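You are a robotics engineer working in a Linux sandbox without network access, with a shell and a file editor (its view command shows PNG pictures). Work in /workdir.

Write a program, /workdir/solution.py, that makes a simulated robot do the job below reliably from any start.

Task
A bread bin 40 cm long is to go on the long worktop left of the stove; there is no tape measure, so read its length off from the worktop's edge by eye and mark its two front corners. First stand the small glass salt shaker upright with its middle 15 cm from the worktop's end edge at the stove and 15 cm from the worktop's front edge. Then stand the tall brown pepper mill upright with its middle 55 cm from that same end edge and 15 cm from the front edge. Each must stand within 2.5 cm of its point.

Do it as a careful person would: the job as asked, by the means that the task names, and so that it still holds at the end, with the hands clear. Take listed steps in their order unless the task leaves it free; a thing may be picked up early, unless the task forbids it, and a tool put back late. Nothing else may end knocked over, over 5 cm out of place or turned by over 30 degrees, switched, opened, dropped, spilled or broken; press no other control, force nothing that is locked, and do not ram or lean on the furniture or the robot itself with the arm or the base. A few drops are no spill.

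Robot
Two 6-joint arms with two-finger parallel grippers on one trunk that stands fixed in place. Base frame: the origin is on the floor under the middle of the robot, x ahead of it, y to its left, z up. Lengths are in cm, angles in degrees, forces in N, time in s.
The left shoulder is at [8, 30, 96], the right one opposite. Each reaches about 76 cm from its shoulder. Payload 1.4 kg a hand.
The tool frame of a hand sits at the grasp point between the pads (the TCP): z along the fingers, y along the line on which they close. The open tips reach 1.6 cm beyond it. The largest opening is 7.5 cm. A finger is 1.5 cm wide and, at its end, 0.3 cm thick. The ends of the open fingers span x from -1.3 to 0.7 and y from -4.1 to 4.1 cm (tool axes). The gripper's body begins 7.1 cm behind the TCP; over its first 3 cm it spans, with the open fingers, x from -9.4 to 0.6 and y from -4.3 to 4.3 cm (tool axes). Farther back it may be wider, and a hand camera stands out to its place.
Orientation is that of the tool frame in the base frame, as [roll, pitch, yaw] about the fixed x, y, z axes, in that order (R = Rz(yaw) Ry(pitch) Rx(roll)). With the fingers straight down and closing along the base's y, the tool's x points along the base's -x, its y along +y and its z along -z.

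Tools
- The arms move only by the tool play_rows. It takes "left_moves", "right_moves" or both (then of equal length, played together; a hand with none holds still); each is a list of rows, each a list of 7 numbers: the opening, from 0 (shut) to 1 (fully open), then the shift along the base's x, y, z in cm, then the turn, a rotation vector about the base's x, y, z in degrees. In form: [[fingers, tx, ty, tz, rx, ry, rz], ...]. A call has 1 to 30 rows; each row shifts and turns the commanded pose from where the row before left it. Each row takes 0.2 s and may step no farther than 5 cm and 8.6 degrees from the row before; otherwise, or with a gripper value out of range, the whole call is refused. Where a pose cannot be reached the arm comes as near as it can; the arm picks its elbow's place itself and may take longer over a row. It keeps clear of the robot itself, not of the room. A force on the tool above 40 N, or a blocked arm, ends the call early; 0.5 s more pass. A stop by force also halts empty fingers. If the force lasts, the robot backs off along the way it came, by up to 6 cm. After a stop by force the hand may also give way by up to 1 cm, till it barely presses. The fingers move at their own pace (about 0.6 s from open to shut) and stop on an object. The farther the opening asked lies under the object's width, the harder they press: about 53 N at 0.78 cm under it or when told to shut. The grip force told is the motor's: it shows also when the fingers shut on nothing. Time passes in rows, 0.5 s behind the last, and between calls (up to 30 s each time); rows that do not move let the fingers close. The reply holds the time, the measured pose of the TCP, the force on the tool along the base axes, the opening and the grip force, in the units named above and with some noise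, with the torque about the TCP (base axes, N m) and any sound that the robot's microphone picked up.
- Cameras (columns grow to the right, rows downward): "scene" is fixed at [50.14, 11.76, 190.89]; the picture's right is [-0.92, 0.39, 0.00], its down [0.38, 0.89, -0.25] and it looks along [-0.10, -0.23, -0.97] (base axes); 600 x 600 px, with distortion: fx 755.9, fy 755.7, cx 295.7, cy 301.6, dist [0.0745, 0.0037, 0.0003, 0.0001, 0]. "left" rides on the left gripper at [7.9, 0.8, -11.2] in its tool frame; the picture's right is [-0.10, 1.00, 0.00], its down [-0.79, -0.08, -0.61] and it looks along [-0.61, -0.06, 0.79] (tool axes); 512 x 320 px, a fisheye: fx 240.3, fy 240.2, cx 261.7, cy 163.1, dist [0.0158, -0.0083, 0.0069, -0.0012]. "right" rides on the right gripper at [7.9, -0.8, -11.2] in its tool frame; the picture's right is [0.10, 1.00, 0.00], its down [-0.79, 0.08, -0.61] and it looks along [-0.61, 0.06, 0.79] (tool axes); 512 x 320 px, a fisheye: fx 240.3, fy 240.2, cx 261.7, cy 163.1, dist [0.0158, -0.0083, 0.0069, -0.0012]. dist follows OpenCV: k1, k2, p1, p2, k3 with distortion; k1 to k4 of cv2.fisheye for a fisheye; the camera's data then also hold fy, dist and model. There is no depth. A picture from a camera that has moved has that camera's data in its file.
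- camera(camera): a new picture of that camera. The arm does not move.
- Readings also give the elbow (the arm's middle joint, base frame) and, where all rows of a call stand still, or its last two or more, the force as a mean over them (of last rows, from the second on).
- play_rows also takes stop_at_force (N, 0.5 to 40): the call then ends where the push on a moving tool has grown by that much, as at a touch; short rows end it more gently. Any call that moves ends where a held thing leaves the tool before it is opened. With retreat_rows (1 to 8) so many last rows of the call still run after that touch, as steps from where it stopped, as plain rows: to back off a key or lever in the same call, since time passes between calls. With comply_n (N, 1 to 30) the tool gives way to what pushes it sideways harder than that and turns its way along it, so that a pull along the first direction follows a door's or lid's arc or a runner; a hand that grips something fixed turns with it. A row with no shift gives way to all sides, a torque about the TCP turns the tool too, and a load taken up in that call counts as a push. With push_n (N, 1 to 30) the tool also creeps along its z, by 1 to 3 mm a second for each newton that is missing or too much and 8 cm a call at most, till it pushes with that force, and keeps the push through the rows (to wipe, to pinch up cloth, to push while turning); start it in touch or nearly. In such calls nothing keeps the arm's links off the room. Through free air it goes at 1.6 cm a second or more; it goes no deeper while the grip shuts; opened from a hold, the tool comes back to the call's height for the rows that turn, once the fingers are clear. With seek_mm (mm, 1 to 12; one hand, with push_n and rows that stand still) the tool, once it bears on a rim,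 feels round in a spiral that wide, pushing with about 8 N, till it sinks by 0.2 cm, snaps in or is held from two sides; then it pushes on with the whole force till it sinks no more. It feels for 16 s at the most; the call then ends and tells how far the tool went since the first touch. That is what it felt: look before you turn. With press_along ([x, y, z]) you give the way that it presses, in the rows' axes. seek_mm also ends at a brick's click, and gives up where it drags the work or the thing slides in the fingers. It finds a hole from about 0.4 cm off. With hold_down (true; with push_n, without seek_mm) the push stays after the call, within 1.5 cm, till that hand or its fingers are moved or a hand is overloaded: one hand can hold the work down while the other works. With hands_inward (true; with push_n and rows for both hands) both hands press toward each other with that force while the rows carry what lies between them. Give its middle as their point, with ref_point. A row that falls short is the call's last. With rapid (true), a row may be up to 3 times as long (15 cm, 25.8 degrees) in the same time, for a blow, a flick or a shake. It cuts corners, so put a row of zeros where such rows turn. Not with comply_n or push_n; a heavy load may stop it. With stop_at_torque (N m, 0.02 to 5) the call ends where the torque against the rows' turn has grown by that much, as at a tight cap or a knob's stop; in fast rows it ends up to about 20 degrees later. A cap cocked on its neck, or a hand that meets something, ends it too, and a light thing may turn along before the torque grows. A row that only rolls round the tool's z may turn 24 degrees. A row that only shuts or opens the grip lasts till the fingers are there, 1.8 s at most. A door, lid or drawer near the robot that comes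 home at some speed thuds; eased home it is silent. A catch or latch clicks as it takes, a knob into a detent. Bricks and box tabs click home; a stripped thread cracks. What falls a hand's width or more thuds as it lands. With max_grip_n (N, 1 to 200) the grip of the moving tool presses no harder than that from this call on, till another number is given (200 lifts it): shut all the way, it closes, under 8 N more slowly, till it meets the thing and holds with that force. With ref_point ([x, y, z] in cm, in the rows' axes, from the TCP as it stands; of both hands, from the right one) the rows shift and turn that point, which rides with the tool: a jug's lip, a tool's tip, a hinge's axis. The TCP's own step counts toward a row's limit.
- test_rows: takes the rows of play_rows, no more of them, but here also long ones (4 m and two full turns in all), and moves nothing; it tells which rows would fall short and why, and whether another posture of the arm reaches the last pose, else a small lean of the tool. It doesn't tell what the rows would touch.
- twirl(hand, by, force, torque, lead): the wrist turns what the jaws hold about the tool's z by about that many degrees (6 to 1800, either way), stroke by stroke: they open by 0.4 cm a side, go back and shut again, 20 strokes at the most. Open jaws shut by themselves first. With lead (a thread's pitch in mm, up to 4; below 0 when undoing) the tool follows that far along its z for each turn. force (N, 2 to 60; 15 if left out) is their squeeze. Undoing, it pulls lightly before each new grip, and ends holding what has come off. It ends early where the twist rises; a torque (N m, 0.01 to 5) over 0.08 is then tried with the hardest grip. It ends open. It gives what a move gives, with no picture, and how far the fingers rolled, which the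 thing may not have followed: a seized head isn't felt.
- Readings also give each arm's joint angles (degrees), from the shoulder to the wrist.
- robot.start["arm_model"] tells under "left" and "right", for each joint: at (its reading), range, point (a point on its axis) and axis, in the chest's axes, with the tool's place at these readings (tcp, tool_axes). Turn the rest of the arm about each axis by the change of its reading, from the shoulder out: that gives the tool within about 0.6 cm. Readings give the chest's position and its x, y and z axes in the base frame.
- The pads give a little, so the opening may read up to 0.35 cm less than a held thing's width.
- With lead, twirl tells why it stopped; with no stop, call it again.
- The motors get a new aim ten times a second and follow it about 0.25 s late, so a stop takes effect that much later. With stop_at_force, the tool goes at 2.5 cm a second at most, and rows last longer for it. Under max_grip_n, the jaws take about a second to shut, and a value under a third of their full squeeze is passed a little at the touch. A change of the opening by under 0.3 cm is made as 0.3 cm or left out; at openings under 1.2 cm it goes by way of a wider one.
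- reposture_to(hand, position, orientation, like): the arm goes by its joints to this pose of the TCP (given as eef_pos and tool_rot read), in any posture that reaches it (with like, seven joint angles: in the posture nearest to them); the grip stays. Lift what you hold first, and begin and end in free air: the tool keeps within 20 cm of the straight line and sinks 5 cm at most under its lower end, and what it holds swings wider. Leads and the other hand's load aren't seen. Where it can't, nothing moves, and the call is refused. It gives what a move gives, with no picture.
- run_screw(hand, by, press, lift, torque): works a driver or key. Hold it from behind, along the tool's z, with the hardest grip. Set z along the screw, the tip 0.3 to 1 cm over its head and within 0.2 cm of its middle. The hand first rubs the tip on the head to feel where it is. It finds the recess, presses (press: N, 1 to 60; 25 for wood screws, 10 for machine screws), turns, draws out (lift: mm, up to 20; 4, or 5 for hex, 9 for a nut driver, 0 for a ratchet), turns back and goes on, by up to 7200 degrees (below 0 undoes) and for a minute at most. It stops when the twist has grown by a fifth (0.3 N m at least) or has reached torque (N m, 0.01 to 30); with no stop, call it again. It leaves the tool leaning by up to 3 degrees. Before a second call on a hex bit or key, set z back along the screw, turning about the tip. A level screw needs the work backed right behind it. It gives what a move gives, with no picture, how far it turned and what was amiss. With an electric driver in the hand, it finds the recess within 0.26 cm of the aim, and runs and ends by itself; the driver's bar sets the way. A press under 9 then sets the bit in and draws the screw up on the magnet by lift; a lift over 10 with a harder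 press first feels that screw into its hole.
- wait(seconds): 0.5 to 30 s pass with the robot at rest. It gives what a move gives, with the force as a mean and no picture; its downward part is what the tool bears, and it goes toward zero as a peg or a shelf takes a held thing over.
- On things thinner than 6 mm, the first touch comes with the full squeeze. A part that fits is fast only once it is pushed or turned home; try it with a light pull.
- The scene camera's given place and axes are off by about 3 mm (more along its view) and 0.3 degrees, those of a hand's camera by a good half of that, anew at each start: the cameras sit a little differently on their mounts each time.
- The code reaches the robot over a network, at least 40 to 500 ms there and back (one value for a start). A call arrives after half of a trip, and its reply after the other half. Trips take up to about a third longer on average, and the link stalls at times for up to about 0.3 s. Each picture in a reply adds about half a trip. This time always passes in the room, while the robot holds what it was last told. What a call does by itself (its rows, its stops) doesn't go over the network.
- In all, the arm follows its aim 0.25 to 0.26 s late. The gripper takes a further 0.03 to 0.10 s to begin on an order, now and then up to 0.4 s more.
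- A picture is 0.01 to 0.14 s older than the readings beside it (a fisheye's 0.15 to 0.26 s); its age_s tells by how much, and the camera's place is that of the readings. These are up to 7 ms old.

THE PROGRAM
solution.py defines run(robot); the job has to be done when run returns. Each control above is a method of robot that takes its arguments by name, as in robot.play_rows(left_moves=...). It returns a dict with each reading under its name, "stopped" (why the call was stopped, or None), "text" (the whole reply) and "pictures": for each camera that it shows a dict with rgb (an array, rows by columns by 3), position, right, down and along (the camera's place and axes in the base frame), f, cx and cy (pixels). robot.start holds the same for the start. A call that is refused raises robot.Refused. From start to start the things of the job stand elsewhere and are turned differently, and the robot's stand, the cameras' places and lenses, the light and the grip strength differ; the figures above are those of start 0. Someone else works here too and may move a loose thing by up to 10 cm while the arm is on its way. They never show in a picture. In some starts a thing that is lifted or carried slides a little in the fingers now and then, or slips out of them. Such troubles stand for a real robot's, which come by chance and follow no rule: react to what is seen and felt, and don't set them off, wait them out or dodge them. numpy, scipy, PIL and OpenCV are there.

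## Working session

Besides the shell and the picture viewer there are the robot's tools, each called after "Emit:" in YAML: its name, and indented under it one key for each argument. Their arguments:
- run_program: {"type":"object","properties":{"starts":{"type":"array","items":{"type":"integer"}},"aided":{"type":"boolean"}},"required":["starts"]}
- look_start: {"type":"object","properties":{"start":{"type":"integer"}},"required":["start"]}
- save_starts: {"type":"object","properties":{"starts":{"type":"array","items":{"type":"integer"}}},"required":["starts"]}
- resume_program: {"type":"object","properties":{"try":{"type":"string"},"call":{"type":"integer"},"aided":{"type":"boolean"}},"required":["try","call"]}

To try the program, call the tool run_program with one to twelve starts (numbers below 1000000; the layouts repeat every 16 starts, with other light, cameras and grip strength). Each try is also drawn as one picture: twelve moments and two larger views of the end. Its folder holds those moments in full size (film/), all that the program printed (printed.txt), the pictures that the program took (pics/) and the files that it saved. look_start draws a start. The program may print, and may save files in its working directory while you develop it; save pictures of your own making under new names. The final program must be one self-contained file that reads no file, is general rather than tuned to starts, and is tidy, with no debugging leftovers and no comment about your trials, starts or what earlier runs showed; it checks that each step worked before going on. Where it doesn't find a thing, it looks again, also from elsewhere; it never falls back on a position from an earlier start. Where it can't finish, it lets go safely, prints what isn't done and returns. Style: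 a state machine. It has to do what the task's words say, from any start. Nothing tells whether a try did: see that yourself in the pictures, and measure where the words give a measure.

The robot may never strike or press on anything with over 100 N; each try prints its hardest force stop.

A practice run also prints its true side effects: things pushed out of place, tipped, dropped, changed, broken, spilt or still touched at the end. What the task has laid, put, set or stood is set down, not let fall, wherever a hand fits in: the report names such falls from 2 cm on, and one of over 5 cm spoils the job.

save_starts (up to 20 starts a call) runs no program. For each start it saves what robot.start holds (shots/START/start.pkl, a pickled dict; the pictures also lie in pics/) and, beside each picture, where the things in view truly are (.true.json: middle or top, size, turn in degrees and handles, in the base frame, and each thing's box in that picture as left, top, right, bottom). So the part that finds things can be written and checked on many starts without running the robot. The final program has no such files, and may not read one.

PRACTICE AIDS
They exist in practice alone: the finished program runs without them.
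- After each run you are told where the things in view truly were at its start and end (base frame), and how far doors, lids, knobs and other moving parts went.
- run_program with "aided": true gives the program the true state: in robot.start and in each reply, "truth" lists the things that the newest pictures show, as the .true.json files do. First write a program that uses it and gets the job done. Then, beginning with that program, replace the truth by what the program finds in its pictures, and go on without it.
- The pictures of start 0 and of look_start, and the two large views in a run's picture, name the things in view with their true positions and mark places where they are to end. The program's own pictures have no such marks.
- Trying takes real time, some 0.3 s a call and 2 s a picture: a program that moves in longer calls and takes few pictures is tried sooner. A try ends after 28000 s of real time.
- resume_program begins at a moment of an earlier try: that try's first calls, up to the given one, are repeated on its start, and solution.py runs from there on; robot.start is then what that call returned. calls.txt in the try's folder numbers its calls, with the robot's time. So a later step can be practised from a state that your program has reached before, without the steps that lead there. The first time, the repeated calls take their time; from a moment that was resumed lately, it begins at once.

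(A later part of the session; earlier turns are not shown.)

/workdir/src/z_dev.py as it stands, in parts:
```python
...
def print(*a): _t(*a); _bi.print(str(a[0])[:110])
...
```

Emit:
run_program:
  starts: [3016,3017,3018,3019]

```text
start 3016: the program ran to its end; ended at 123 s after 87 calls; force stops 0; side effects: none; picture: runs/020_start3016/film.png
truly, at the start (base frame, cm): salt shaker middle [58.8, -7.6, 95.8], turned 150.0 degrees; pepper mill middle [60.4, 9.1, 100.4], turned -53.0 degrees; back left burner knob middle [45.3, -46.5, 83.8], turned to 0.0 degrees (shut 0.0, open 165.0); front left burner knob middle [45.3, -56.5, 83.8], turned to 0.0 degrees (shut 0.0, open 165.0); burner grate middle [62.2, -55.0, 92.2], turned -90.0 degrees; frying pan middle [57.9, -64.2, 97.8], turned -118.0 degrees; garlic dish middle [79.5, -25.0, 93.7], turned -90.0 degrees; right base cupboard door middle [50.9, 42.1, 51.5], turned to 0.0 degrees (shut 0.0, open 108.0); wooden spoon middle [60.2, -68.1, 98.5], turned -123.0 degrees; chilli dish middle [78.5, -13.0, 93.7], turned -90.0 degrees; top drawer middle [75.2, -7.9, 78.5], slid to 0.0 (shut 0.0, open 57.5); chopping board middle [84.7, 21.0, 92.0], turned -87.0 degrees
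truly, at the end (base frame, cm): salt shaker middle [60.9, -23.1, 95.8], turned 134.0 degrees; worktop top [82.0, 31.6, 91.4], turned -90.0 degrees; pepper mill middle [60.1, 16.5, 100.4], turned -45.0 degrees; back left burner knob middle [45.3, -46.5, 83.8], turned to 0.0 degrees (shut 0.0, open 165.0); front left burner knob middle [45.3, -56.5, 83.8], turned to 0.0 degrees (shut 0.0, open 165.0)
truly, parts that move: back left burner knob turns from 0 (shut) to 165 (open) degrees: 0 at the start, 0 to 0 on the way, 0 at the end; front left burner knob turns from 0 (shut) to 165 (open) degrees: 0 at the start, 0 to 0 on the way, 0 at the end; right base cupboard door turns from 0 (shut) to 108 (open) degrees: 0 at the start, 0 to 0 on the way, 0 at the end; top drawer slides from 0 (shut) to 575 (open) mm: 0 at the start, 0 to 0 on the way, 0 at the end; second drawer slides from 0 (shut) to 575 (open) mm: 0 at the start, 0 to 0 on the way, 0 at the end
Going for the salt shaker, 15.6 cm from its point.
Going for the pepper mill, 7.9 cm from its point.
Done: the salt shaker stands 0.6 cm from its point.
Done: the pepper mill stands 0.6 cm from its point.

start 3017: the program ran to its end; ended at 98 s after 84 calls; force stops 0; side effects: none; picture: runs/020_start3017/film.png
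truly, at the start (base frame, cm): salt shaker middle [50.2, -2.8, 95.8], turned 157.0 degrees; worktop top [72.0, 41.6, 91.4], turned -90.0 degrees; pepper mill middle [56.1, 14.3, 100.4], turned 145.0 degrees; back left burner knob middle [35.3, -36.5, 83.8], turned to 0.0 degrees (shut 0.0, open 165.0); front left burner knob middle [35.3, -46.5, 83.8], turned to 0.0 degrees (shut 0.0, open 165.0); burner grate middle [52.2, -45.0, 92.2], turned -90.0 degrees; frying pan middle [47.9, -54.2, 97.8], turned -118.0 degrees; oven knob middle [35.3, -66.7, 83.8], turned to 0.0 degrees (shut 0.0, open 265.0); wooden spoon middle [50.2, -58.1, 98.5], turned -123.0 degrees; right base cupboard door middle [40.9, 52.1, 51.5], turned to 0.0 degrees (shut 0.0, open 108.0)
truly, at the end (base frame, cm): salt shaker middle [50.4, -13.1, 95.8], turned 145.0 degrees; worktop top [72.0, 41.6, 91.4], turned -90.0 degrees; pepper mill middle [50.2, 26.8, 100.4], turned 159.0 degrees; back left burner knob middle [35.3, -36.5, 83.8], turned to 0.0 degrees (shut 0.0, open 165.0); front left burner knob middle [35.3, -46.5, 83.8], turned to 0.0 degrees (shut 0.0, open 165.0); frying pan middle [47.9, -54.2, 97.8], turned -118.0 degrees; wooden spoon middle [50.2, -58.1, 98.5], turned -123.0 degrees; burner grate middle [52.2, -45.0, 92.2], turned -90.0 degrees; oven knob middle [35.3, -66.7, 83.8], turned to 0.0 degrees (shut 0.0, open 265.0)
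truly, parts that move: back left burner knob turns from 0 (shut) to 165 (open) degrees: 0 at the start, 0 to 0 on the way, 0 at the end; front left burner knob turns from 0 (shut) to 165 (open) degrees: 0 at the start, 0 to 0 on the way, 0 at the end; oven knob turns from 0 (shut) to 265 (open) degrees: 0 at the start, 0 to 0 on the way, 0 at the end; right base cupboard door turns from 0 (shut) to 108 (open) degrees: 0 at the start, 0 to 0 on the way, 0 at the end; top drawer slides from 0 (shut) to 575 (open) mm: 0 at the start, 0 to 0 on the way, 0 at the end; second drawer slides from 0 (shut) to 575 (open) mm: 0 at the start, 0 to 0 on the way, 0 at the end
Going for the salt shaker, 10.5 cm from its point.
Going for the pepper mill, 14.1 cm from its point.
Done: the salt shaker stands 0.2 cm from its point.
Done: the pepper mill stands 0.3 cm from its point.

start 3018: the program ran to its end; ended at 182 s after 149 calls; force stops 0; side effects: none; picture: runs/020_start3018/film.png
truly, at the start (base frame, cm): salt shaker middle [53.7, -1.9, 95.8], turned 159.0 degrees; worktop top [72.0, 41.6, 91.4], turned -90.0 degrees; pepper mill middle [53.4, 13.4, 100.4], turned 107.0 degrees; back left burner knob middle [35.3, -36.5, 83.8], turned to 0.0 degrees (shut 0.0, open 165.0); front left burner knob middle [35.3, -46.5, 83.8], turned to 0.0 degrees (shut 0.0, open 165.0); burner grate middle [52.2, -45.0, 92.2], turned -90.0 degrees; frying pan middle [47.9, -54.2, 97.8], turned -118.0 degrees; oven knob middle [35.3, -66.7, 83.8], turned to 0.0 degrees (shut 0.0, open 265.0); wooden spoon middle [50.2, -58.1, 98.5], turned -123.0 degrees; right base cupboard door middle [40.9, 52.1, 51.5], turned to 0.0 degrees (shut 0.0, open 108.0)
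truly, at the end (base frame, cm): salt shaker middle [50.1, -12.7, 95.8], turned 150.0 degrees; worktop top [72.0, 41.6, 91.4], turned -90.0 degrees; pepper mill middle [48.9, 26.8, 100.4], turned 123.0 degrees; back left burner knob middle [35.3, -36.5, 83.8], turned to 0.0 degrees (shut 0.0, open 165.0); frying pan middle [47.9, -54.2, 97.8], turned -118.0 degrees; front left burner knob middle [35.3, -46.5, 83.8], turned to 0.0 degrees (shut 0.0, open 165.0); burner grate middle [52.2, -45.0, 92.2], turned -90.0 degrees; wooden spoon middle [50.2, -58.1, 98.5], turned -123.0 degrees
truly, parts that move: back left burner knob turns from 0 (shut) to 165 (open) degrees: 0 at the start, 0 to 0 on the way, 0 at the end; front left burner knob turns from 0 (shut) to 165 (open) degrees: 0 at the start, 0 to 0 on the way, 0 at the end; oven knob turns from 0 (shut) to 265 (open) degrees: 0 at the start, 0 to 0 on the way, 0 at the end; right base cupboard door turns from 0 (shut) to 108 (open) degrees: 0 at the start, 0 to 0 on the way, 0 at the end; top drawer slides from 0 (shut) to 575 (open) mm: 0 at the start, 0 to 0 on the way, 0 at the end; second drawer slides from 0 (shut) to 575 (open) mm: 0 at the start, 0 to 0 on the way, 0 at the end
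Going for the salt shaker, 11.5 cm from its point.
Going for the pepper mill, 14.1 cm from its point.
Going for the pepper mill, 2.6 cm from its point.
The pepper mill has slid in the fingers.
Going for the pepper mill, 2.8 cm from its point.
Done: the salt shaker stands 0.5 cm from its point.
Done: the pepper mill stands 1.4 cm from its point.

start 3019: the program ran to its end; ended at 103 s after 80 calls; force stops 0; side effects: none; picture: runs/020_start3019/film.png
truly, at the start (base frame, cm): salt shaker middle [53.3, -6.5, 95.8], turned -98.0 degrees; pepper mill middle [56.6, 13.4, 100.4], turned 155.0 degrees; back left burner knob middle [35.3, -46.5, 83.8], turned to 0.0 degrees (shut 0.0, open 165.0); front left burner knob middle [35.3, -56.5, 83.8], turned to 0.0 degrees (shut 0.0, open 165.0); burner grate middle [52.2, -55.0, 92.2], turned -90.0 degrees; frying pan middle [47.9, -64.2, 97.8], turned -118.0 degrees; wooden spoon middle [50.2, -68.1, 98.5], turned -123.0 degrees; oven knob middle [35.3, -76.7, 83.8], turned to 0.0 degrees (shut 0.0, open 265.0); garlic dish middle [69.5, -25.0, 93.7], turned -90.0 degrees; right base cupboard door middle [40.9, 42.1, 51.5], turned to 0.0 degrees (shut 0.0, open 108.0); chopping board middle [74.7, 21.0, 92.0], turned -87.0 degrees
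truly, at the end (base frame, cm): salt shaker middle [50.4, -23.5, 95.8], turned -116.0 degrees; worktop top [72.0, 31.6, 91.4], turned -90.0 degrees; pepper mill middle [49.4, 16.6, 100.4], turned 156.0 degrees; back left burner knob middle [35.3, -46.5, 83.8], turned to 0.0 degrees (shut 0.0, open 165.0); front left burner knob middle [35.3, -56.5, 83.8], turned to 0.0 degrees (shut 0.0, open 165.0); frying pan middle [47.9, -64.2, 97.8], turned -118.0 degrees; burner grate middle [52.2, -55.0, 92.2], turned -90.0 degrees; wooden spoon middle [50.2, -68.1, 98.5], turned -123.0 degrees
truly, parts that move: back left burner knob turns from 0 (shut) to 165 (open) degrees: 0 at the start, 0 to 0 on the way, 0 at the end; front left burner knob turns from 0 (shut) to 165 (open) degrees: 0 at the start, 0 to 0 on the way, 0 at the end; oven knob turns from 0 (shut) to 265 (open) degrees: 0 at the start, 0 to 0 on the way, 0 at the end; right base cupboard door turns from 0 (shut) to 108 (open) degrees: 0 at the start, 0 to 0 on the way, 0 at the end; top drawer slides from 0 (shut) to 575 (open) mm: 0 at the start, 0 to 0 on the way, 0 at the end; second drawer slides from 0 (shut) to 575 (open) mm: 0 at the start, 0 to 0 on the way, 0 at the end
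Going for the salt shaker, 17.1 cm from its point.
Going for the pepper mill, 7.5 cm from its point.
Done: the salt shaker stands 0.2 cm from its point.
Done: the pepper mill stands 0.5 cm from its point.
```

View /workdir/runs/019_start3011/film.png

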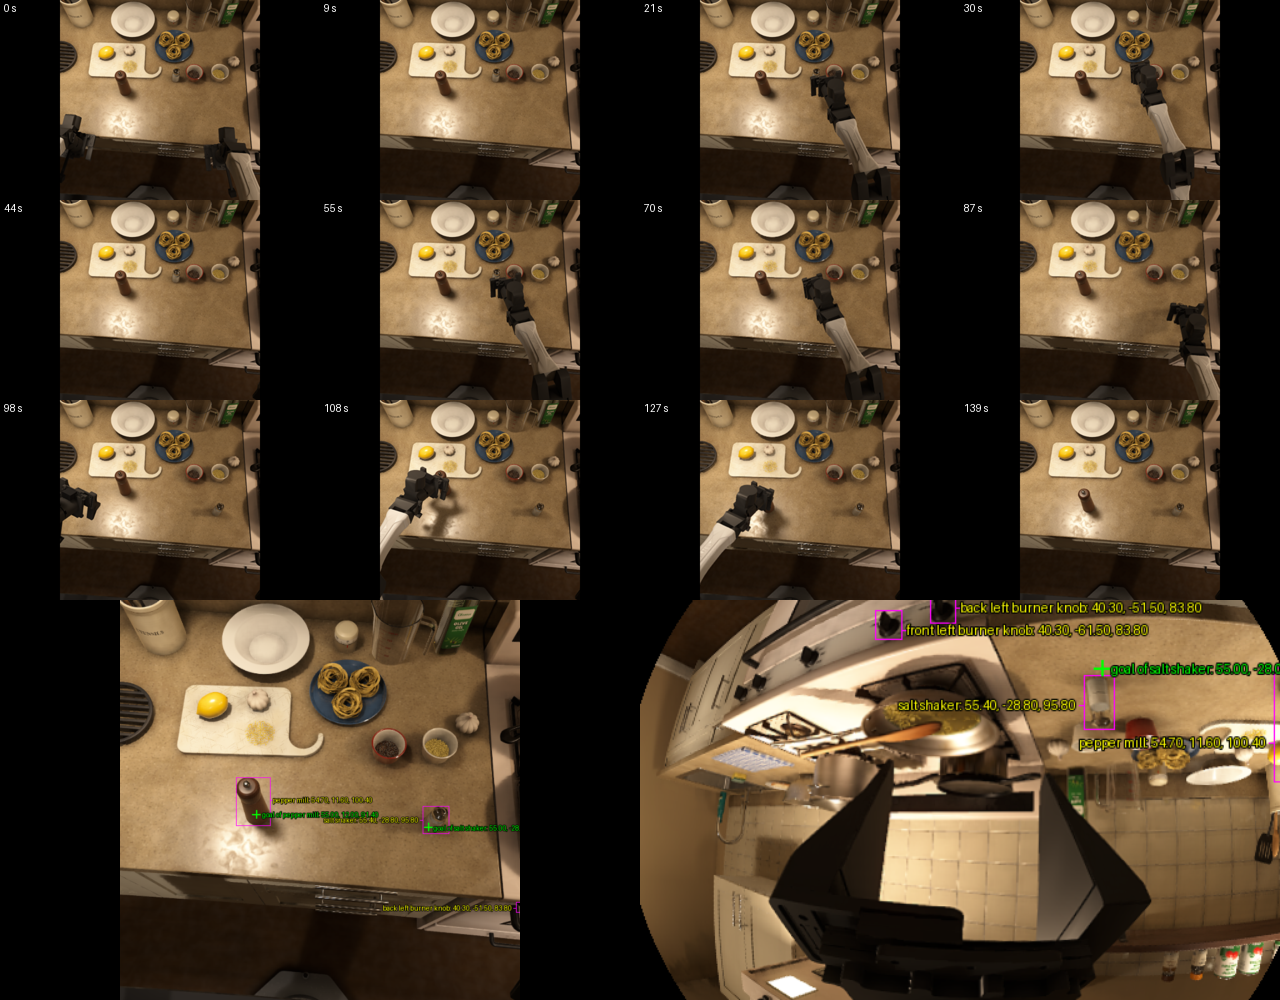

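View /workdir/runs/020_start3018/film.png

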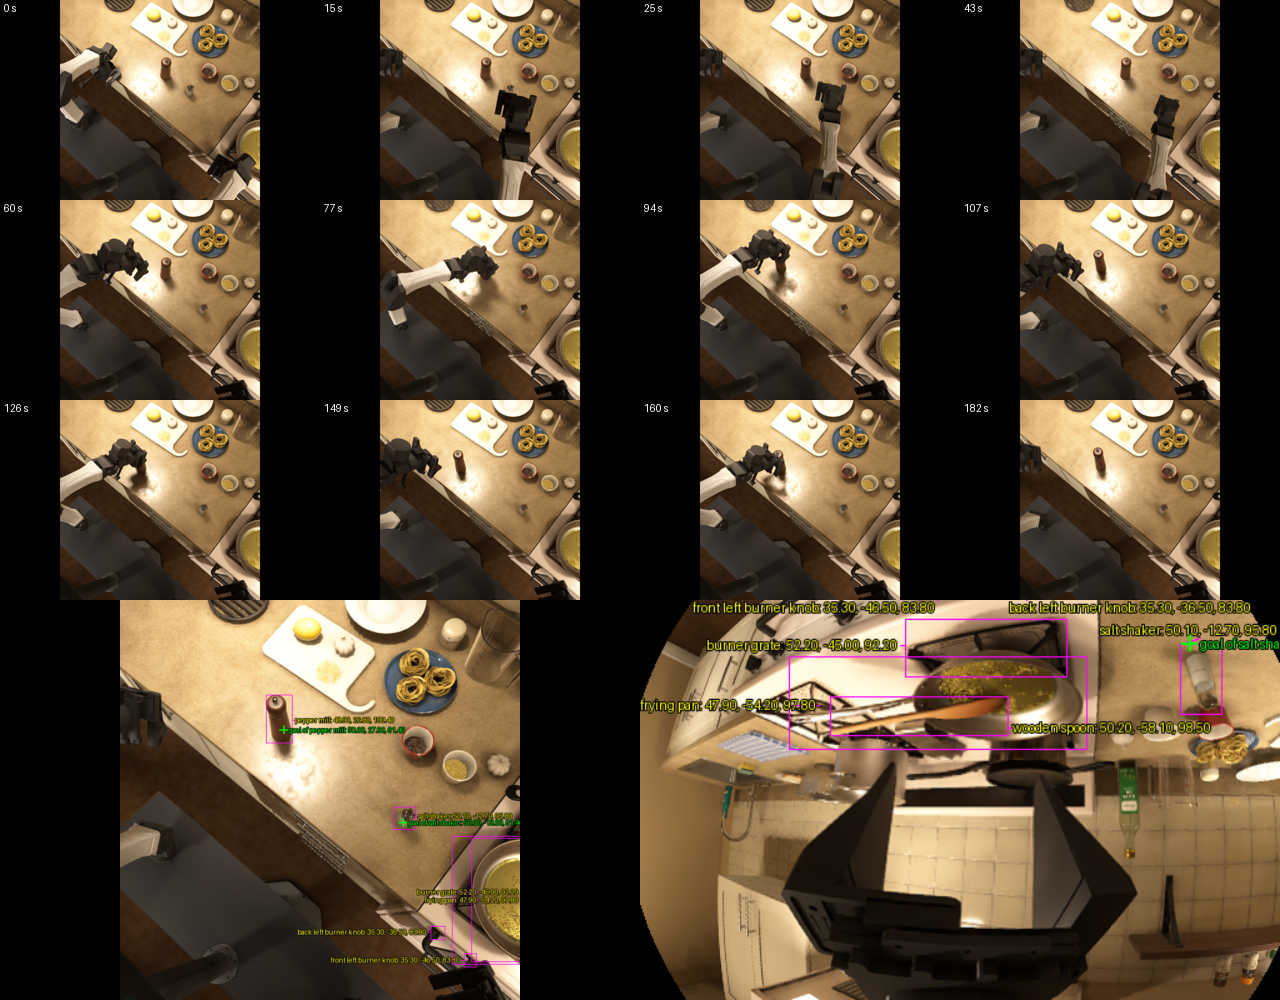

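```bash
cd /workdir && sed -n 45,150p runs/020_start3018/calls.txt | cut -c1-200; for d in runs/019_* runs/020_*; do cmp -s $d/solution.py solution.py || echo DIFF $d; echo "$d slides=$(grep -c 'has slid' $d/printed.txt) slips=$(grep -c 'left the tool' $d/printed.txt) goes=$(grep -c 'Going for' $d/printed.txt) search=$(grep -c Searching $d/printed.txt) done=$(grep -c '^Done' $d/printed.txt)"; done
```

```text
45 56.9 s test_rows
46 57.1 s test_rows
47 59.6 s play_rows
48 59.8 s camera
49 60.2 s camera
50 62.2 s play_rows
51 62.4 s camera
52 63.0 s camera
53 66.2 s play_rows
54 66.4 s camera
55 66.9 s camera
56 69.3 s play_rows
57 70.4 s play_rows
58 70.6 s camera
59 71.0 s camera
60 73.2 s play_rows
61 74.3 s play_rows
62 75.4 s play_rows
63 75.5 s camera
64 76.9 s play_rows
65 78.0 s play_rows
66 78.2 s camera
67 80.9 s play_rows
68 81.1 s camera
69 83.1 s play_rows
70 84.4 s play_rows
71 85.8 s play_rows
72 87.0 s play_rows
73 88.3 s play_rows
74 89.2 s play_rows
75 90.3 s play_rows
76 91.8 s play_rows
77 94.3 s play_rows
78 96.6 s play_rows
79 97.9 s play_rows
80 100.2 s play_rows
81 100.3 s camera
82 101.6 s test_rows
83 101.8 s test_rows
84 103.7 s play_rows
85 103.9 s camera
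86 104.3 s camera
87 106.3 s play_rows
88 106.4 s camera
89 107.0 s camera
90 110.1 s play_rows
91 110.3 s camera
92 110.8 s camera
93 113.2 s play_rows
94 114.2 s play_rows
95 114.4 s camera
96 114.9 s camera
97 117.1 s play_rows
98 118.2 s play_rows
99 119.2 s play_rows
100 120.3 s play_rows
101 120.5 s camera
102 121.9 s play_rows
103 123.1 s play_rows
104 123.3 s camera
105 126.1 s play_rows
106 126.2 s camera
107 128.2 s play_rows
108 129.5 s play_rows
109 130.6 s play_rows
110 131.7 s play_rows
111 132.8 s play_rows
112 133.9 s play_rows
113 134.9 s play_rows
114 136.0 s play_rows
115 139.1 s play_rows
116 141.4 s play_rows
117 142.9 s play_rows
118 145.0 s play_rows
119 145.2 s camera
120 146.5 s test_rows
121 146.7 s test_rows
122 148.7 s play_rows
123 148.8 s camera
124 149.2 s camera
125 151.2 s play_rows
126 151.4 s camera
127 151.9 s camera
128 155.1 s play_rows
129 155.2 s camera
130 155.7 s camera
131 158.1 s play_rows
132 159.2 s play_rows
133 159.4 s camera
134 159.9 s camera
135 162.0 s play_rows
136 163.1 s play_rows
137 163.3 s camera
138 165.9 s play_rows
139 166.1 s camera
140 168.6 s play_rows
141 169.7 s play_rows
142 170.8 s play_rows
143 171.8 s play_rows
144 172.9 s play_rows
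145 176.0 s play_rows
146 178.3 s play_rows
147 179.8 s play_rows
148 182.1 s play_rows
149 182.2 s camera
runs/019_start3004 slides=1 slips=0 goes=3 search=0 done=2
runs/019_start3005 slides=3 slips=0 goes=5 search=0 done=2
runs/019_start3006 slides=0 slips=0 goes=3 search=0 done=2
runs/019_start3007 slides=0 slips=0 goes=2 search=0 done=2
runs/019_start3008 slides=0 slips=0 goes=2 search=0 done=2
runs/019_start3009 slides=0 slips=0 goes=2 search=0 done=2
runs/019_start3010 slides=0 slips=0 goes=2 search=0 done=2
runs/019_start3011 slides=0 slips=1 goes=3 search=0 done=2
runs/019_start3012 slides=0 slips=0 goes=2 search=0 done=2
runs/019_start3013 slides=0 slips=0 goes=2 search=0 done=2
runs/019_start3014 slides=1 slips=0 goes=3 search=0 done=2
runs/019_start3015 slides=0 slips=0 goes=2 search=0 done=2
runs/020_start3016 slides=0 slips=0 goes=2 search=0 done=2
runs/020_start3017 slides=0 slips=0 goes=2 search=0 done=2
runs/020_start3018 slides=1 slips=0 goes=4 search=0 done=2
runs/020_start3019 slides=0 slips=0 goes=2 search=0 done=2
```

```bash
cd /workdir && cat build.sh; cat src/z_dev.py; ls dev
```

```text
cd /workdir; cat src/a_vision.py src/b_things.py src/c_arm.py src/d_job.py > dev/sol.py; cp dev/sol.py solution.py; [ "$1" = dev ] && cat src/z_dev.py >> solution.py; python3 -m py_compile solution.py


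# ---- development harness ----
import pickle as _pk, time as _time, traceback as _tb, builtins as _bi
_LOG = []
_FITS = []
_F = open("trace.txt", "w")
def _t(*a): _bi.print(len(_LOG), *a, file=_F, flush=True)
def print(*a): _t(*a); _bi.print(str(a[0])[:110])
def _r(v): return np.round(v, 2).tolist()
class _Spy:
    def __init__(s, r): s._r = r; s.start = r.start; s.Refused = r.Refused; s.T = {}; s.t = 0; s.see(r.start)
    def see(s, r):
        for t in r.get("truth", []) or []:
            if t["name"] in ("salt shaker", "pepper mill"):
                old = s.T.get(t["name"])
                if old is None or np.linalg.norm(np.subtract(old["centre"], t["centre"])) > .25:
                    _t("   TRUTH", s.t, t["name"], t["centre"], t["tilt"])
                    s.T[t["name"]] = t
    def __getattr__(s, name):
        f = getattr(s._r, name)
        def call(**kw):
            r = f(**kw); s.t = r.get("t", s.t)
            _LOG.append((name, kw, r)); s.see(r)
            ex = [l for l in r["text"].splitlines() if not l.startswith(("t:", "left_", "right_", "chest", "right joints allow", "left joints allow", "taken", "every row", "stops so far"))]
            if ex: _t("   TEXT", s.t, str(ex)[:260])
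            return r
        return call
_fit = fit_from_the_side
def fit_from_the_side(picture, thing, expected, doubt):
    out = _fit(picture, thing, expected, doubt)
    if doubt != 3.6 or out[0] > .42:
        _t("  fit", round(out[0], 2), _r(expected - out[1]))
        _FITS.append(dict(lens=picture.lens, position=picture.position, axes=picture.axes, hidden=np.packbits(np.isnan(picture.tones[..., 0])), name=thing.name, expected=expected, doubt=doubt, out=out[::-1], call=len(_LOG)))
    return out
_sf = sightings_from_above
def sightings_from_above(picture, worktop, thing):
    out = _sf(picture, worktop, thing)
    _t("  above", thing.name, [(round(float(l), 2), _r(f[:2])) for l, f in out if l > .3])
    return out
_SEQ = []
def _wrap(name):
    f = getattr(Job, name)
    def g(self):
        _t(name.upper()); _SEQ.append(name[:3])
        out = f(self); a = self.arm
        if name == "survey" and self.worktop: _t("  worktop", _r([self.worktop.yaw, self.worktop.front, self.worktop.end]))
        if name == "choose":
            _t("  off", {t.name: _r((p - self.worktop.point(*t.goal))[:2]) for t, p in self.standing.items()})
            p = self.plan
            if out is State.APPROACH: _t("  plan", p.pick.thing.name, a.side, _r([p.pick.dip, p.pick.heading, p.place.heading, p.cost, len(p.path)]), _r(p.place.foot))
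        if name in ("approach", "grasp", "carry", "set_down"):
            st = self.plan.pick if name in ("approach", "grasp") else self.plan.place
            _t("  width", a.width, "lead", _r(a.lead), "miss", _r(a.position - st.hand_place()), "offset", _r(a.offset), "twist", _r(Rotation.from_matrix(a.twist.matrix).as_rotvec(degrees=True)))
        return out
    setattr(Job, name, g)
for _s in State:
    if _s is not State.END: _wrap(_s.name.lower())
_run = run
_MODE = ""
def _scramble(spy):
    rng = np.random.default_rng(int(abs(spy.start["left_eef_pos"][0] * 1e4 + spy.start["right_eef_pos"][2] * 100)))
    job = Job(spy); job.start(); job.survey(); job.locate()
    W = job.worktop; real = {t: t.goal for t in Job.ORDER}
    mover = Job.ORDER[rng.integers(2)]; other = Job.ORDER[mover is SHAKER]
    best = None
    for _ in range(60):
        spot = job.standing[mover] + rng.uniform(4, 10) * level_direction(rng.uniform(0, 360))
        inward, along, _h = W.local(spot)
        if inward < 4 or along < 5 or W.distances(spot[None])[1][0] < mover.radius + .5 or level_distance(spot, job.standing[other]) < 6.0: continue
        ahead = job.standing[other] - spot
        score = level_distance(spot, job.standing[other]) + rng.uniform(0, 6)
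        if best is None or score < best[0]:
            if job.planner.cheapest(mover, spot, job.standing): best = (score, inward, along)
    plan = job.planner.plan(mover, W.point(*best[1:]), job.standing)
    _bi.print("scramble", mover.name, _r(plan.place.foot[:2]), "other", _r(job.standing[other][:2]))
    job.plan, job.arm = plan, plan.pick.arm
    state = State.APPROACH
    while state is not State.LOCATE: state = getattr(job, state.name.lower())()
    spy.start = {**spy.start, **spy.wait(seconds=0.5)}
    _SEQ.append("|")
def _fake(spy):
    rng = np.random.default_rng(int(abs(spy.start["left_eef_pos"][0] * 1e4 + spy.start["right_eef_pos"][2] * 100)))
    loc, am = Job.locate, Job.anything_moved
    st = dict(n=0, blind=0); when = rng.integers(2)
    def locate(self):
        out = loc(self); st["blind"] = 0
        if st["n"] == when and len(self.standing) == 2:
            t = next(t for t in Job.ORDER if self.miss(t) > 2)
            d = rng.uniform(2, 9) * level_direction(rng.uniform(0, 360))
            self.standing[t] = self.standing[t] + d; st["blind"] = int(rng.choice([1, 1, 9]))
            _bi.print("fake", t.name, _r(d), st["blind"])
        st["n"] += 1
        return out
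    def anything_moved(self, things):
        st["blind"] -= 1
        return st["blind"] < 0 and am(self, things)
    Job.locate, Job.anything_moved = locate, anything_moved
def _blind(spy):
    rng = np.random.default_rng(int(abs(spy.start["left_eef_pos"][0] * 1e4 + spy.start["right_eef_pos"][2] * 100)))
    sg = Job.sightings; t = Job.ORDER[rng.integers(2)]; _bi.print("blind to", t.name)
    def sightings(self, scene, least):
        out = sg(self, scene, least)
        if self.searches == 0: out.pop(t, None)
        return out
    Job.sightings = sightings
    pl = Arm.play; st = dict(n=0, at=set(rng.choice(np.arange(3, 70), 3).tolist()))
    def play(self, rows):
        st["n"] += 1
        if st["n"] in st["at"]:
            pl(self, rows[:max(len(rows) // 2, 1)]); raise Interrupted(self, "fake stop")
        pl(self, rows)
    Arm.play = play
def run(robot):
    try:
        spy = _Spy(robot)
        if _MODE == "blind": _blind(spy)
        if _MODE == "fake": _fake(spy)
        if _MODE == "scramble": _scramble(spy)
        _run(spy)
    except Exception:
        _bi.print(_tb.format_exc())
    _bi.print(" ".join(_SEQ).replace("loc cho app gra car set rel wit", "FULL"))
    _pk.dump(dict(log=_LOG, fits=_FITS), open("log.pkl", "wb"))
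c3.png
c5.png
clean_v1.py
common.py
ev2.py
evs.py
feat.py
feat2.py
fits.py
m0.png
m1.png
m2.png
mont.py
moved.py
moved2.py
newdet.py
prep.pkl
prof.py
rect.py
refit.py
scene.py
showlog.py
sol.py
stats.py
t1.py
t10.py
t11.py
t12.py
t2.py
t20.py
t3.py
t4.py
t5.py
t6.py
t7.py
t8.py
t9.py
vis.py
```

```bash
cd /workdir && cp solution.py dev/clean_v2.py && sh build.sh dev && cat dev/showlog.py
```

```text
from common import *
import sys
L=pickle.load(open(sys.argv[1]+'/log.pkl','rb'))
T0={}
tiles=[]
want=sys.argv[2].split(',')
for tag,r in L:
    for t in r.get('truth',[]): T0[t['name']]=t
    for c,p in r.get('pictures',{}).items():
        if c=='scene' or tag not in want: continue
        im=p['rgb'].copy()
        k=T0['back left burner knob']['centre'];cx,cy=k[0]-.3,k[1]+8.5
        for P in [[(cx,y,91.4) for y in np.arange(cy,cy+80,1)],[(x,cy,91.4) for x in np.arange(cx,cx+60,1)]]:
            for u in project(p,P): cv2.circle(im,(int(u[0]),int(u[1])),0,(0,255,0),-1)
        for n in ['salt shaker','pepper mill']:
            t=T0[n];a=np.linspace(0,6.28,24)
            for z in t['foot_top_z']:
                P=np.stack([t['centre'][0]+t['size'][0]/2*np.cos(a),t['centre'][1]+t['size'][0]/2*np.sin(a),a*0+z],1)
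                for u in project(p,P): cv2.circle(im,(int(u[0]),int(u[1])),0,(0,255,255),-1)
        im=im[::-1,::-1].copy()
        cv2.putText(im,c+' '+tag,(3,15),0,0.5,(0,255,0));tiles.append(im)
while len(tiles)%3: tiles.append(tiles[0]*0)
cv2.imwrite('m0.png',np.vstack([np.hstack(tiles[i:i+3]) for i in range(0,len(tiles),3)])[...,::-1])
```

Emit:
run_program:
  starts: [3018]
  aided: true

```text
start 3018: the program ran to its end; ended at 104 s after 84 calls; force stops 0; side effects: none; picture: runs/021_start3018/film.png
truly, at the start (base frame, cm): salt shaker middle [53.7, -1.9, 95.8], turned 159.0 degrees; worktop top [72.0, 41.6, 91.4], turned -90.0 degrees; pepper mill middle [53.4, 13.4, 100.4], turned 107.0 degrees; back left burner knob middle [35.3, -36.5, 83.8], turned to 0.0 degrees (shut 0.0, open 165.0); front left burner knob middle [35.3, -46.5, 83.8], turned to 0.0 degrees (shut 0.0, open 165.0); burner grate middle [52.2, -45.0, 92.2], turned -90.0 degrees; frying pan middle [47.9, -54.2, 97.8], turned -118.0 degrees; oven knob middle [35.3, -66.7, 83.8], turned to 0.0 degrees (shut 0.0, open 265.0); wooden spoon middle [50.2, -58.1, 98.5], turned -123.0 degrees; right base cupboard door middle [40.9, 52.1, 51.5], turned to 0.0 degrees (shut 0.0, open 108.0)
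truly, at the end (base frame, cm): salt shaker middle [50.3, -12.9, 95.8], turned 150.0 degrees; worktop top [72.0, 41.6, 91.4], turned -90.0 degrees; pepper mill middle [49.8, 26.3, 100.4], turned 122.0 degrees; back left burner knob middle [35.3, -36.5, 83.8], turned to 0.0 degrees (shut 0.0, open 165.0); frying pan middle [47.9, -54.2, 97.8], turned -118.0 degrees; front left burner knob middle [35.3, -46.5, 83.8], turned to 0.0 degrees (shut 0.0, open 165.0); burner grate middle [52.2, -45.0, 92.2], turned -90.0 degrees; wooden spoon middle [50.2, -58.1, 98.5], turned -123.0 degrees
truly, parts that move: back left burner knob turns from 0 (shut) to 165 (open) degrees: 0 at the start, 0 to 0 on the way, 0 at the end; front left burner knob turns from 0 (shut) to 165 (open) degrees: 0 at the start, 0 to 0 on the way, 0 at the end; oven knob turns from 0 (shut) to 265 (open) degrees: 0 at the start, 0 to 0 on the way, 0 at the end; right base cupboard door turns from 0 (shut) to 108 (open) degrees: 0 at the start, 0 to 0 on the way, 0 at the end; top drawer slides from 0 (shut) to 575 (open) mm: 0 at the start, 0 to 0 on the way, 0 at the end; second drawer slides from 0 (shut) to 575 (open) mm: 0 at the start, 0 to 0 on the way, 0 at the end
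Going for the salt shaker, 11.5 cm from its point.
Going for the pepper mill, 14.1 cm from its point.
Done: the salt shaker stands 0.2 cm from its point.
Done: the pepper mill stands 1.0 cm from its point.
sta sur FULL FULL loc cho rep
```

```bash
cd /workdir && cat > solution.py <<'EOF'
def run(robot):
    s = robot.start
    print(s["t"], s["left_eef_pos"], s["left_tool_rot"], s["left_width"], s["left_contact_force"])
    for cam in ("left", "scene"):
        r = robot.camera(camera=cam)
        for t in r.get("truth", []):
            if t["name"] == "pepper mill":
                print(cam, t["centre"], t["tilt"], t.get("foot_top_z"))
EOF
```

```text
(no output)
```

Emit:
resume_program:
  try: "020_start3018"
  call: 69
  aided: true

```text
start 3018: the program ran to its end; ended at 84 s after 2 calls; force stops 0; side effects: pepper mill is still touched; picture: runs/022_start3018/film.png
truly, at the start (base frame, cm): salt shaker middle [53.7, -1.9, 95.8], turned 159.0 degrees; worktop top [72.0, 41.6, 91.4], turned -90.0 degrees; pepper mill middle [53.4, 13.4, 100.4], turned 107.0 degrees; back left burner knob middle [35.3, -36.5, 83.8], turned to 0.0 degrees (shut 0.0, open 165.0); front left burner knob middle [35.3, -46.5, 83.8], turned to 0.0 degrees (shut 0.0, open 165.0); burner grate middle [52.2, -45.0, 92.2], turned -90.0 degrees; frying pan middle [47.9, -54.2, 97.8], turned -118.0 degrees; oven knob middle [35.3, -66.7, 83.8], turned to 0.0 degrees (shut 0.0, open 265.0); wooden spoon middle [50.2, -58.1, 98.5], turned -123.0 degrees; right base cupboard door middle [40.9, 52.1, 51.5], turned to 0.0 degrees (shut 0.0, open 108.0)
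truly, at the end (base frame, cm): salt shaker middle [50.1, -12.7, 95.8], turned 150.0 degrees; worktop top [72.0, 41.6, 91.4], turned -90.0 degrees; pepper mill middle [52.6, 13.4, 100.9], turned 107.0 degrees; chilli dish middle [68.5, -3.0, 93.7], turned -90.0 degrees; fettuccine nest middle [80.3, 7.5, 93.7], turned 10.0 degrees; top drawer middle [65.2, 2.1, 78.5], slid to 0.0 (shut 0.0, open 57.5); chopping board middle [74.7, 31.0, 92.0], turned -87.0 degrees; garlic bulb middle [79.5, 30.0, 95.2], turned -90.0 degrees; garlic dish middle [69.5, -15.0, 93.7], turned -90.0 degrees; blue plate middle [85.0, 7.5, 92.2], turned -90.0 degrees; fettuccine nest middle [87.3, 11.6, 93.7], turned -40.0 degrees; back left burner knob middle [35.3, -36.5, 83.8], turned to 0.0 degrees (shut 0.0, open 165.0); fettuccine nest middle [87.3, 3.4, 93.7], turned -90.0 degrees; frying pan middle [47.9, -54.2, 97.8], turned -118.0 degrees; lemon middle [76.0, 41.0, 95.4], turned -60.0 degrees; front left burner knob middle [35.3, -46.5, 83.8], turned to 0.0 degrees (shut 0.0, open 165.0)
truly, parts that move: back left burner knob turns from 0 (shut) to 165 (open) degrees: 0 at the start, 0 to 0 on the way, 0 at the end; front left burner knob turns from 0 (shut) to 165 (open) degrees: 0 at the start, 0 to 0 on the way, 0 at the end; oven knob turns from 0 (shut) to 265 (open) degrees: 0 at the start, 0 to 0 on the way, 0 at the end; right base cupboard door turns from 0 (shut) to 108 (open) degrees: 0 at the start, 0 to 0 on the way, 0 at the end; top drawer slides from 0 (shut) to 575 (open) mm: 0 at the start, 0 to 0 on the way, 0 at the end; second drawer slides from 0 (shut) to 575 (open) mm: 0 at the start, 0 to 0 on the way, 0 at the end
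83.1 [53.55, 12.86, 103.19] [-179.1, 56.7, 158.4] 4.38 [-0.8, 0.3, -5.0]
left [52.6, 13.4, 100.9] 3 [91.7, 110.0]
scene [52.6, 13.4, 100.9] 3 [91.7, 110.0]
```

Emit:
resume_program:
  try: "020_start3018"
  call: 73
  aided: true

```text
start 3018: the program ran to its end; ended at 89 s after 2 calls; force stops 0; side effects: pepper mill is still touched; picture: runs/023_start3018/film.png
truly, at the start (base frame, cm): salt shaker middle [53.7, -1.9, 95.8], turned 159.0 degrees; worktop top [72.0, 41.6, 91.4], turned -90.0 degrees; pepper mill middle [53.4, 13.4, 100.4], turned 107.0 degrees; back left burner knob middle [35.3, -36.5, 83.8], turned to 0.0 degrees (shut 0.0, open 165.0); front left burner knob middle [35.3, -46.5, 83.8], turned to 0.0 degrees (shut 0.0, open 165.0); burner grate middle [52.2, -45.0, 92.2], turned -90.0 degrees; frying pan middle [47.9, -54.2, 97.8], turned -118.0 degrees; oven knob middle [35.3, -66.7, 83.8], turned to 0.0 degrees (shut 0.0, open 265.0); wooden spoon middle [50.2, -58.1, 98.5], turned -123.0 degrees; right base cupboard door middle [40.9, 52.1, 51.5], turned to 0.0 degrees (shut 0.0, open 108.0)
truly, at the end (base frame, cm): salt shaker middle [50.1, -12.7, 95.8], turned 150.0 degrees; worktop top [72.0, 41.6, 91.4], turned -90.0 degrees; pepper mill middle [50.6, 23.4, 100.7], turned 117.0 degrees; chopping board middle [74.7, 31.0, 92.0], turned -87.0 degrees; garlic bulb middle [79.5, 30.0, 95.2], turned -90.0 degrees; lemon middle [76.0, 41.0, 95.4], turned -60.0 degrees; chilli dish middle [68.5, -3.0, 93.7], turned -90.0 degrees; fettuccine nest middle [80.3, 7.5, 93.7], turned 10.0 degrees; back left burner knob middle [35.3, -36.5, 83.8], turned to 0.0 degrees (shut 0.0, open 165.0); frying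 pan middle [47.9, -54.2, 97.8], turned -118.0 degrees; front left burner knob middle [35.3, -46.5, 83.8], turned to 0.0 degrees (shut 0.0, open 165.0); top drawer middle [65.2, 2.1, 78.5], slid to 0.0 (shut 0.0, open 57.5); burner grate middle [52.2, -45.0, 92.2], turned -90.0 degrees; wooden spoon middle [50.2, -58.1, 98.5], turned -123.0 degrees; fettuccine nest middle [87.3, 11.6, 93.7], turned -40.0 degrees; blue plate middle [85.0, 7.5, 92.2], turned -90.0 degrees
truly, parts that move: back left burner knob turns from 0 (shut) to 165 (open) degrees: 0 at the start, 0 to 0 on the way, 0 at the end; front left burner knob turns from 0 (shut) to 165 (open) degrees: 0 at the start, 0 to 0 on the way, 0 at the end; oven knob turns from 0 (shut) to 265 (open) degrees: 0 at the start, 0 to 0 on the way, 0 at the end; right base cupboard door turns from 0 (shut) to 108 (open) degrees: 0 at the start, 0 to 0 on the way, 0 at the end; top drawer slides from 0 (shut) to 575 (open) mm: 0 at the start, 0 to 0 on the way, 0 at the end
88.8 [51.45, 24.38, 106.15] [-177.1, 62.2, 173.0] 4.65 [4.8, -0.6, 3.2]
left [50.7, 23.4, 100.7] 12 [91.3, 110.1]
scene [50.6, 23.4, 100.7] 12 [91.3, 110.1]
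```

Emit:
resume_program:
  try: "020_start3018"
  call: 76
  aided: true

```text
start 3018: the program ran to its end; ended at 92 s after 2 calls; force stops 0; side effects: pepper mill is still touched; picture: runs/024_start3018/film.png
truly, at the start (base frame, cm): salt shaker middle [53.7, -1.9, 95.8], turned 159.0 degrees; worktop top [72.0, 41.6, 91.4], turned -90.0 degrees; pepper mill middle [53.4, 13.4, 100.4], turned 107.0 degrees; back left burner knob middle [35.3, -36.5, 83.8], turned to 0.0 degrees (shut 0.0, open 165.0); front left burner knob middle [35.3, -46.5, 83.8], turned to 0.0 degrees (shut 0.0, open 165.0); burner grate middle [52.2, -45.0, 92.2], turned -90.0 degrees; frying pan middle [47.9, -54.2, 97.8], turned -118.0 degrees; oven knob middle [35.3, -66.7, 83.8], turned to 0.0 degrees (shut 0.0, open 265.0); wooden spoon middle [50.2, -58.1, 98.5], turned -123.0 degrees; right base cupboard door middle [40.9, 52.1, 51.5], turned to 0.0 degrees (shut 0.0, open 108.0)
truly, at the end (base frame, cm): salt shaker middle [50.1, -12.7, 95.8], turned 150.0 degrees; worktop top [72.0, 41.6, 91.4], turned -90.0 degrees; pepper mill middle [48.5, 26.0, 100.5], turned 122.0 degrees; chopping board middle [74.7, 31.0, 92.0], turned -87.0 degrees; lemon middle [76.0, 41.0, 95.4], turned -60.0 degrees; garlic bulb middle [79.5, 30.0, 95.2], turned -90.0 degrees; back left burner knob middle [35.3, -36.5, 83.8], turned to 0.0 degrees (shut 0.0, open 165.0); frying pan middle [47.9, -54.2, 97.8], turned -118.0 degrees; chilli dish middle [68.5, -3.0, 93.7], turned -90.0 degrees; front left burner knob middle [35.3, -46.5, 83.8], turned to 0.0 degrees (shut 0.0, open 165.0); fettuccine nest middle [80.3, 7.5, 93.7], turned 10.0 degrees; burner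 grate middle [52.2, -45.0, 92.2], turned -90.0 degrees; wooden spoon middle [50.2, -58.1, 98.5], turned -123.0 degrees; top drawer middle [65.2, 2.1, 78.5], slid to 0.0 (shut 0.0, open 57.5); fettuccine nest middle [87.3, 11.6, 93.7], turned -40.0 degrees; blue plate middle [85.0, 7.5, 92.2], turned -90.0 degrees
truly, parts that move: back left burner knob turns from 0 (shut) to 165 (open) degrees: 0 at the start, 0 to 0 on the way, 0 at the end; front left burner knob turns from 0 (shut) to 165 (open) degrees: 0 at the start, 0 to 0 on the way, 0 at the end; oven knob turns from 0 (shut) to 265 (open) degrees: 0 at the start, 0 to 0 on the way, 0 at the end; right base cupboard door turns from 0 (shut) to 108 (open) degrees: 0 at the start, 0 to 0 on the way, 0 at the end; top drawer slides from 0 (shut) to 575 (open) mm: 0 at the start, 0 to 0 on the way, 0 at the end
91.8 [50.13, 26.11, 106.36] [-177.8, 58.6, 174.8] 4.38 [-3.4, 0.0, -4.6]
left [48.5, 26.0, 100.5] 2 [91.4, 109.6]
scene [48.5, 26.0, 100.5] 2 [91.4, 109.6]
```

Emit:
resume_program:
  try: "020_start3018"
  call: 67
  aided: true

```text
start 3018: the program ran to its end; ended at 82 s after 2 calls; force stops 0; side effects: pepper mill is still touched; picture: runs/025_start3018/film.png
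truly, at the start (base frame, cm): salt shaker middle [53.7, -1.9, 95.8], turned 159.0 degrees; worktop top [72.0, 41.6, 91.4], turned -90.0 degrees; pepper mill middle [53.4, 13.4, 100.4], turned 107.0 degrees; back left burner knob middle [35.3, -36.5, 83.8], turned to 0.0 degrees (shut 0.0, open 165.0); front left burner knob middle [35.3, -46.5, 83.8], turned to 0.0 degrees (shut 0.0, open 165.0); burner grate middle [52.2, -45.0, 92.2], turned -90.0 degrees; frying pan middle [47.9, -54.2, 97.8], turned -118.0 degrees; oven knob middle [35.3, -66.7, 83.8], turned to 0.0 degrees (shut 0.0, open 265.0); wooden spoon middle [50.2, -58.1, 98.5], turned -123.0 degrees; right base cupboard door middle [40.9, 52.1, 51.5], turned to 0.0 degrees (shut 0.0, open 108.0)
truly, at the end (base frame, cm): salt shaker middle [50.1, -12.7, 95.8], turned 150.0 degrees; worktop top [72.0, 41.6, 91.4], turned -90.0 degrees; pepper mill middle [53.3, 13.2, 100.4], turned 107.0 degrees; chilli dish middle [68.5, -3.0, 93.7], turned -90.0 degrees; fettuccine nest middle [80.3, 7.5, 93.7], turned 10.0 degrees; top drawer middle [65.2, 2.1, 78.5], slid to 0.0 (shut 0.0, open 57.5); chopping board middle [74.7, 31.0, 92.0], turned -87.0 degrees; garlic bulb middle [79.5, 30.0, 95.2], turned -90.0 degrees; blue plate middle [85.0, 7.5, 92.2], turned -90.0 degrees; garlic dish middle [69.5, -15.0, 93.7], turned -90.0 degrees; fettuccine nest middle [87.3, 11.6, 93.7], turned -40.0 degrees; fettuccine nest middle [87.3, 3.4, 93.7], turned -90.0 degrees; back left burner knob middle [35.3, -36.5, 83.8], turned to 0.0 degrees (shut 0.0, open 165.0); lemon middle [76.0, 41.0, 95.4], turned -60.0 degrees; frying pan middle [47.9, -54.2, 97.8], turned -118.0 degrees; front left burner knob middle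 [35.3, -46.5, 83.8], turned to 0.0 degrees (shut 0.0, open 165.0)
truly, parts that move: back left burner knob turns from 0 (shut) to 165 (open) degrees: 0 at the start, 0 to 0 on the way, 0 at the end; front left burner knob turns from 0 (shut) to 165 (open) degrees: 0 at the start, 0 to 0 on the way, 0 at the end; oven knob turns from 0 (shut) to 265 (open) degrees: 0 at the start, 0 to 0 on the way, 0 at the end; right base cupboard door turns from 0 (shut) to 108 (open) degrees: 0 at the start, 0 to 0 on the way, 0 at the end; top drawer slides from 0 (shut) to 575 (open) mm: 0 at the start, 0 to 0 on the way, 0 at the end; second drawer slides from 0 (shut) to 575 (open) mm: 0 at the start, 0 to 0 on the way, 0 at the end
80.9 [54.12, 12.56, 102.79] [-179.5, 59.2, 158.2] 4.38 [1.7, -0.1, -0.3]
left [53.3, 13.2, 100.4] 1 [91.4, 109.5]
scene [53.3, 13.2, 100.4] 1 [91.4, 109.5]
```

Emit:
resume_program:
  try: "020_start3018"
  call: 70
  aided: true

```text
start 3018: the program ran to its end; ended at 85 s after 2 calls; force stops 0; side effects: pepper mill is still touched; picture: runs/026_start3018/film.png
truly, at the start (base frame, cm): salt shaker middle [53.7, -1.9, 95.8], turned 159.0 degrees; worktop top [72.0, 41.6, 91.4], turned -90.0 degrees; pepper mill middle [53.4, 13.4, 100.4], turned 107.0 degrees; back left burner knob middle [35.3, -36.5, 83.8], turned to 0.0 degrees (shut 0.0, open 165.0); front left burner knob middle [35.3, -46.5, 83.8], turned to 0.0 degrees (shut 0.0, open 165.0); burner grate middle [52.2, -45.0, 92.2], turned -90.0 degrees; frying pan middle [47.9, -54.2, 97.8], turned -118.0 degrees; oven knob middle [35.3, -66.7, 83.8], turned to 0.0 degrees (shut 0.0, open 265.0); wooden spoon middle [50.2, -58.1, 98.5],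 turned -123.0 degrees; right base cupboard door middle [40.9, 52.1, 51.5], turned to 0.0 degrees (shut 0.0, open 108.0)
truly, at the end (base frame, cm): salt shaker middle [50.1, -12.7, 95.8], turned 150.0 degrees; worktop top [72.0, 41.6, 91.4], turned -90.0 degrees; pepper mill middle [52.6, 13.4, 102.4], turned 107.0 degrees; chilli dish middle [68.5, -3.0, 93.7], turned -90.0 degrees; fettuccine nest middle [80.3, 7.5, 93.7], turned 10.0 degrees; top drawer middle [65.2, 2.1, 78.5], slid to 0.0 (shut 0.0, open 57.5); chopping board middle [74.7, 31.0, 92.0], turned -87.0 degrees; garlic bulb middle [79.5, 30.0, 95.2], turned -90.0 degrees; garlic dish middle [69.5, -15.0, 93.7], turned -90.0 degrees; blue plate middle [85.0, 7.5, 92.2], turned -90.0 degrees; fettuccine nest middle [87.3, 11.6, 93.7], turned -40.0 degrees; back left burner knob middle [35.3, -36.5, 83.8], turned to 0.0 degrees (shut 0.0, open 165.0); fettuccine nest middle [87.3, 3.4, 93.7], turned -90.0 degrees; frying pan middle [47.9, -54.2, 97.8], turned -118.0 degrees; lemon middle [76.0, 41.0, 95.4], turned -60.0 degrees; front left burner knob middle [35.3, -46.5, 83.8], turned to 0.0 degrees (shut 0.0, open 165.0)
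truly, parts that move: back left burner knob turns from 0 (shut) to 165 (open) degrees: 0 at the start, 0 to 0 on the way, 0 at the end; front left burner knob turns from 0 (shut) to 165 (open) degrees: 0 at the start, 0 to 0 on the way, 0 at the end; oven knob turns from 0 (shut) to 265 (open) degrees: 0 at the start, 0 to 0 on the way, 0 at the end; right base cupboard door turns from 0 (shut) to 108 (open) degrees: 0 at the start, 0 to 0 on the way, 0 at the end; top drawer slides from 0 (shut) to 575 (open) mm: 0 at the start, 0 to 0 on the way, 0 at the end
84.4 [53.52, 12.76, 104.69] [-179.1, 56.6, 158.3] 4.38 [0.1, 0.3, -4.7]
left [52.6, 13.4, 102.4] 3 [93.2, 111.5]
scene [52.6, 13.4, 102.4] 3 [93.2, 111.5]
```

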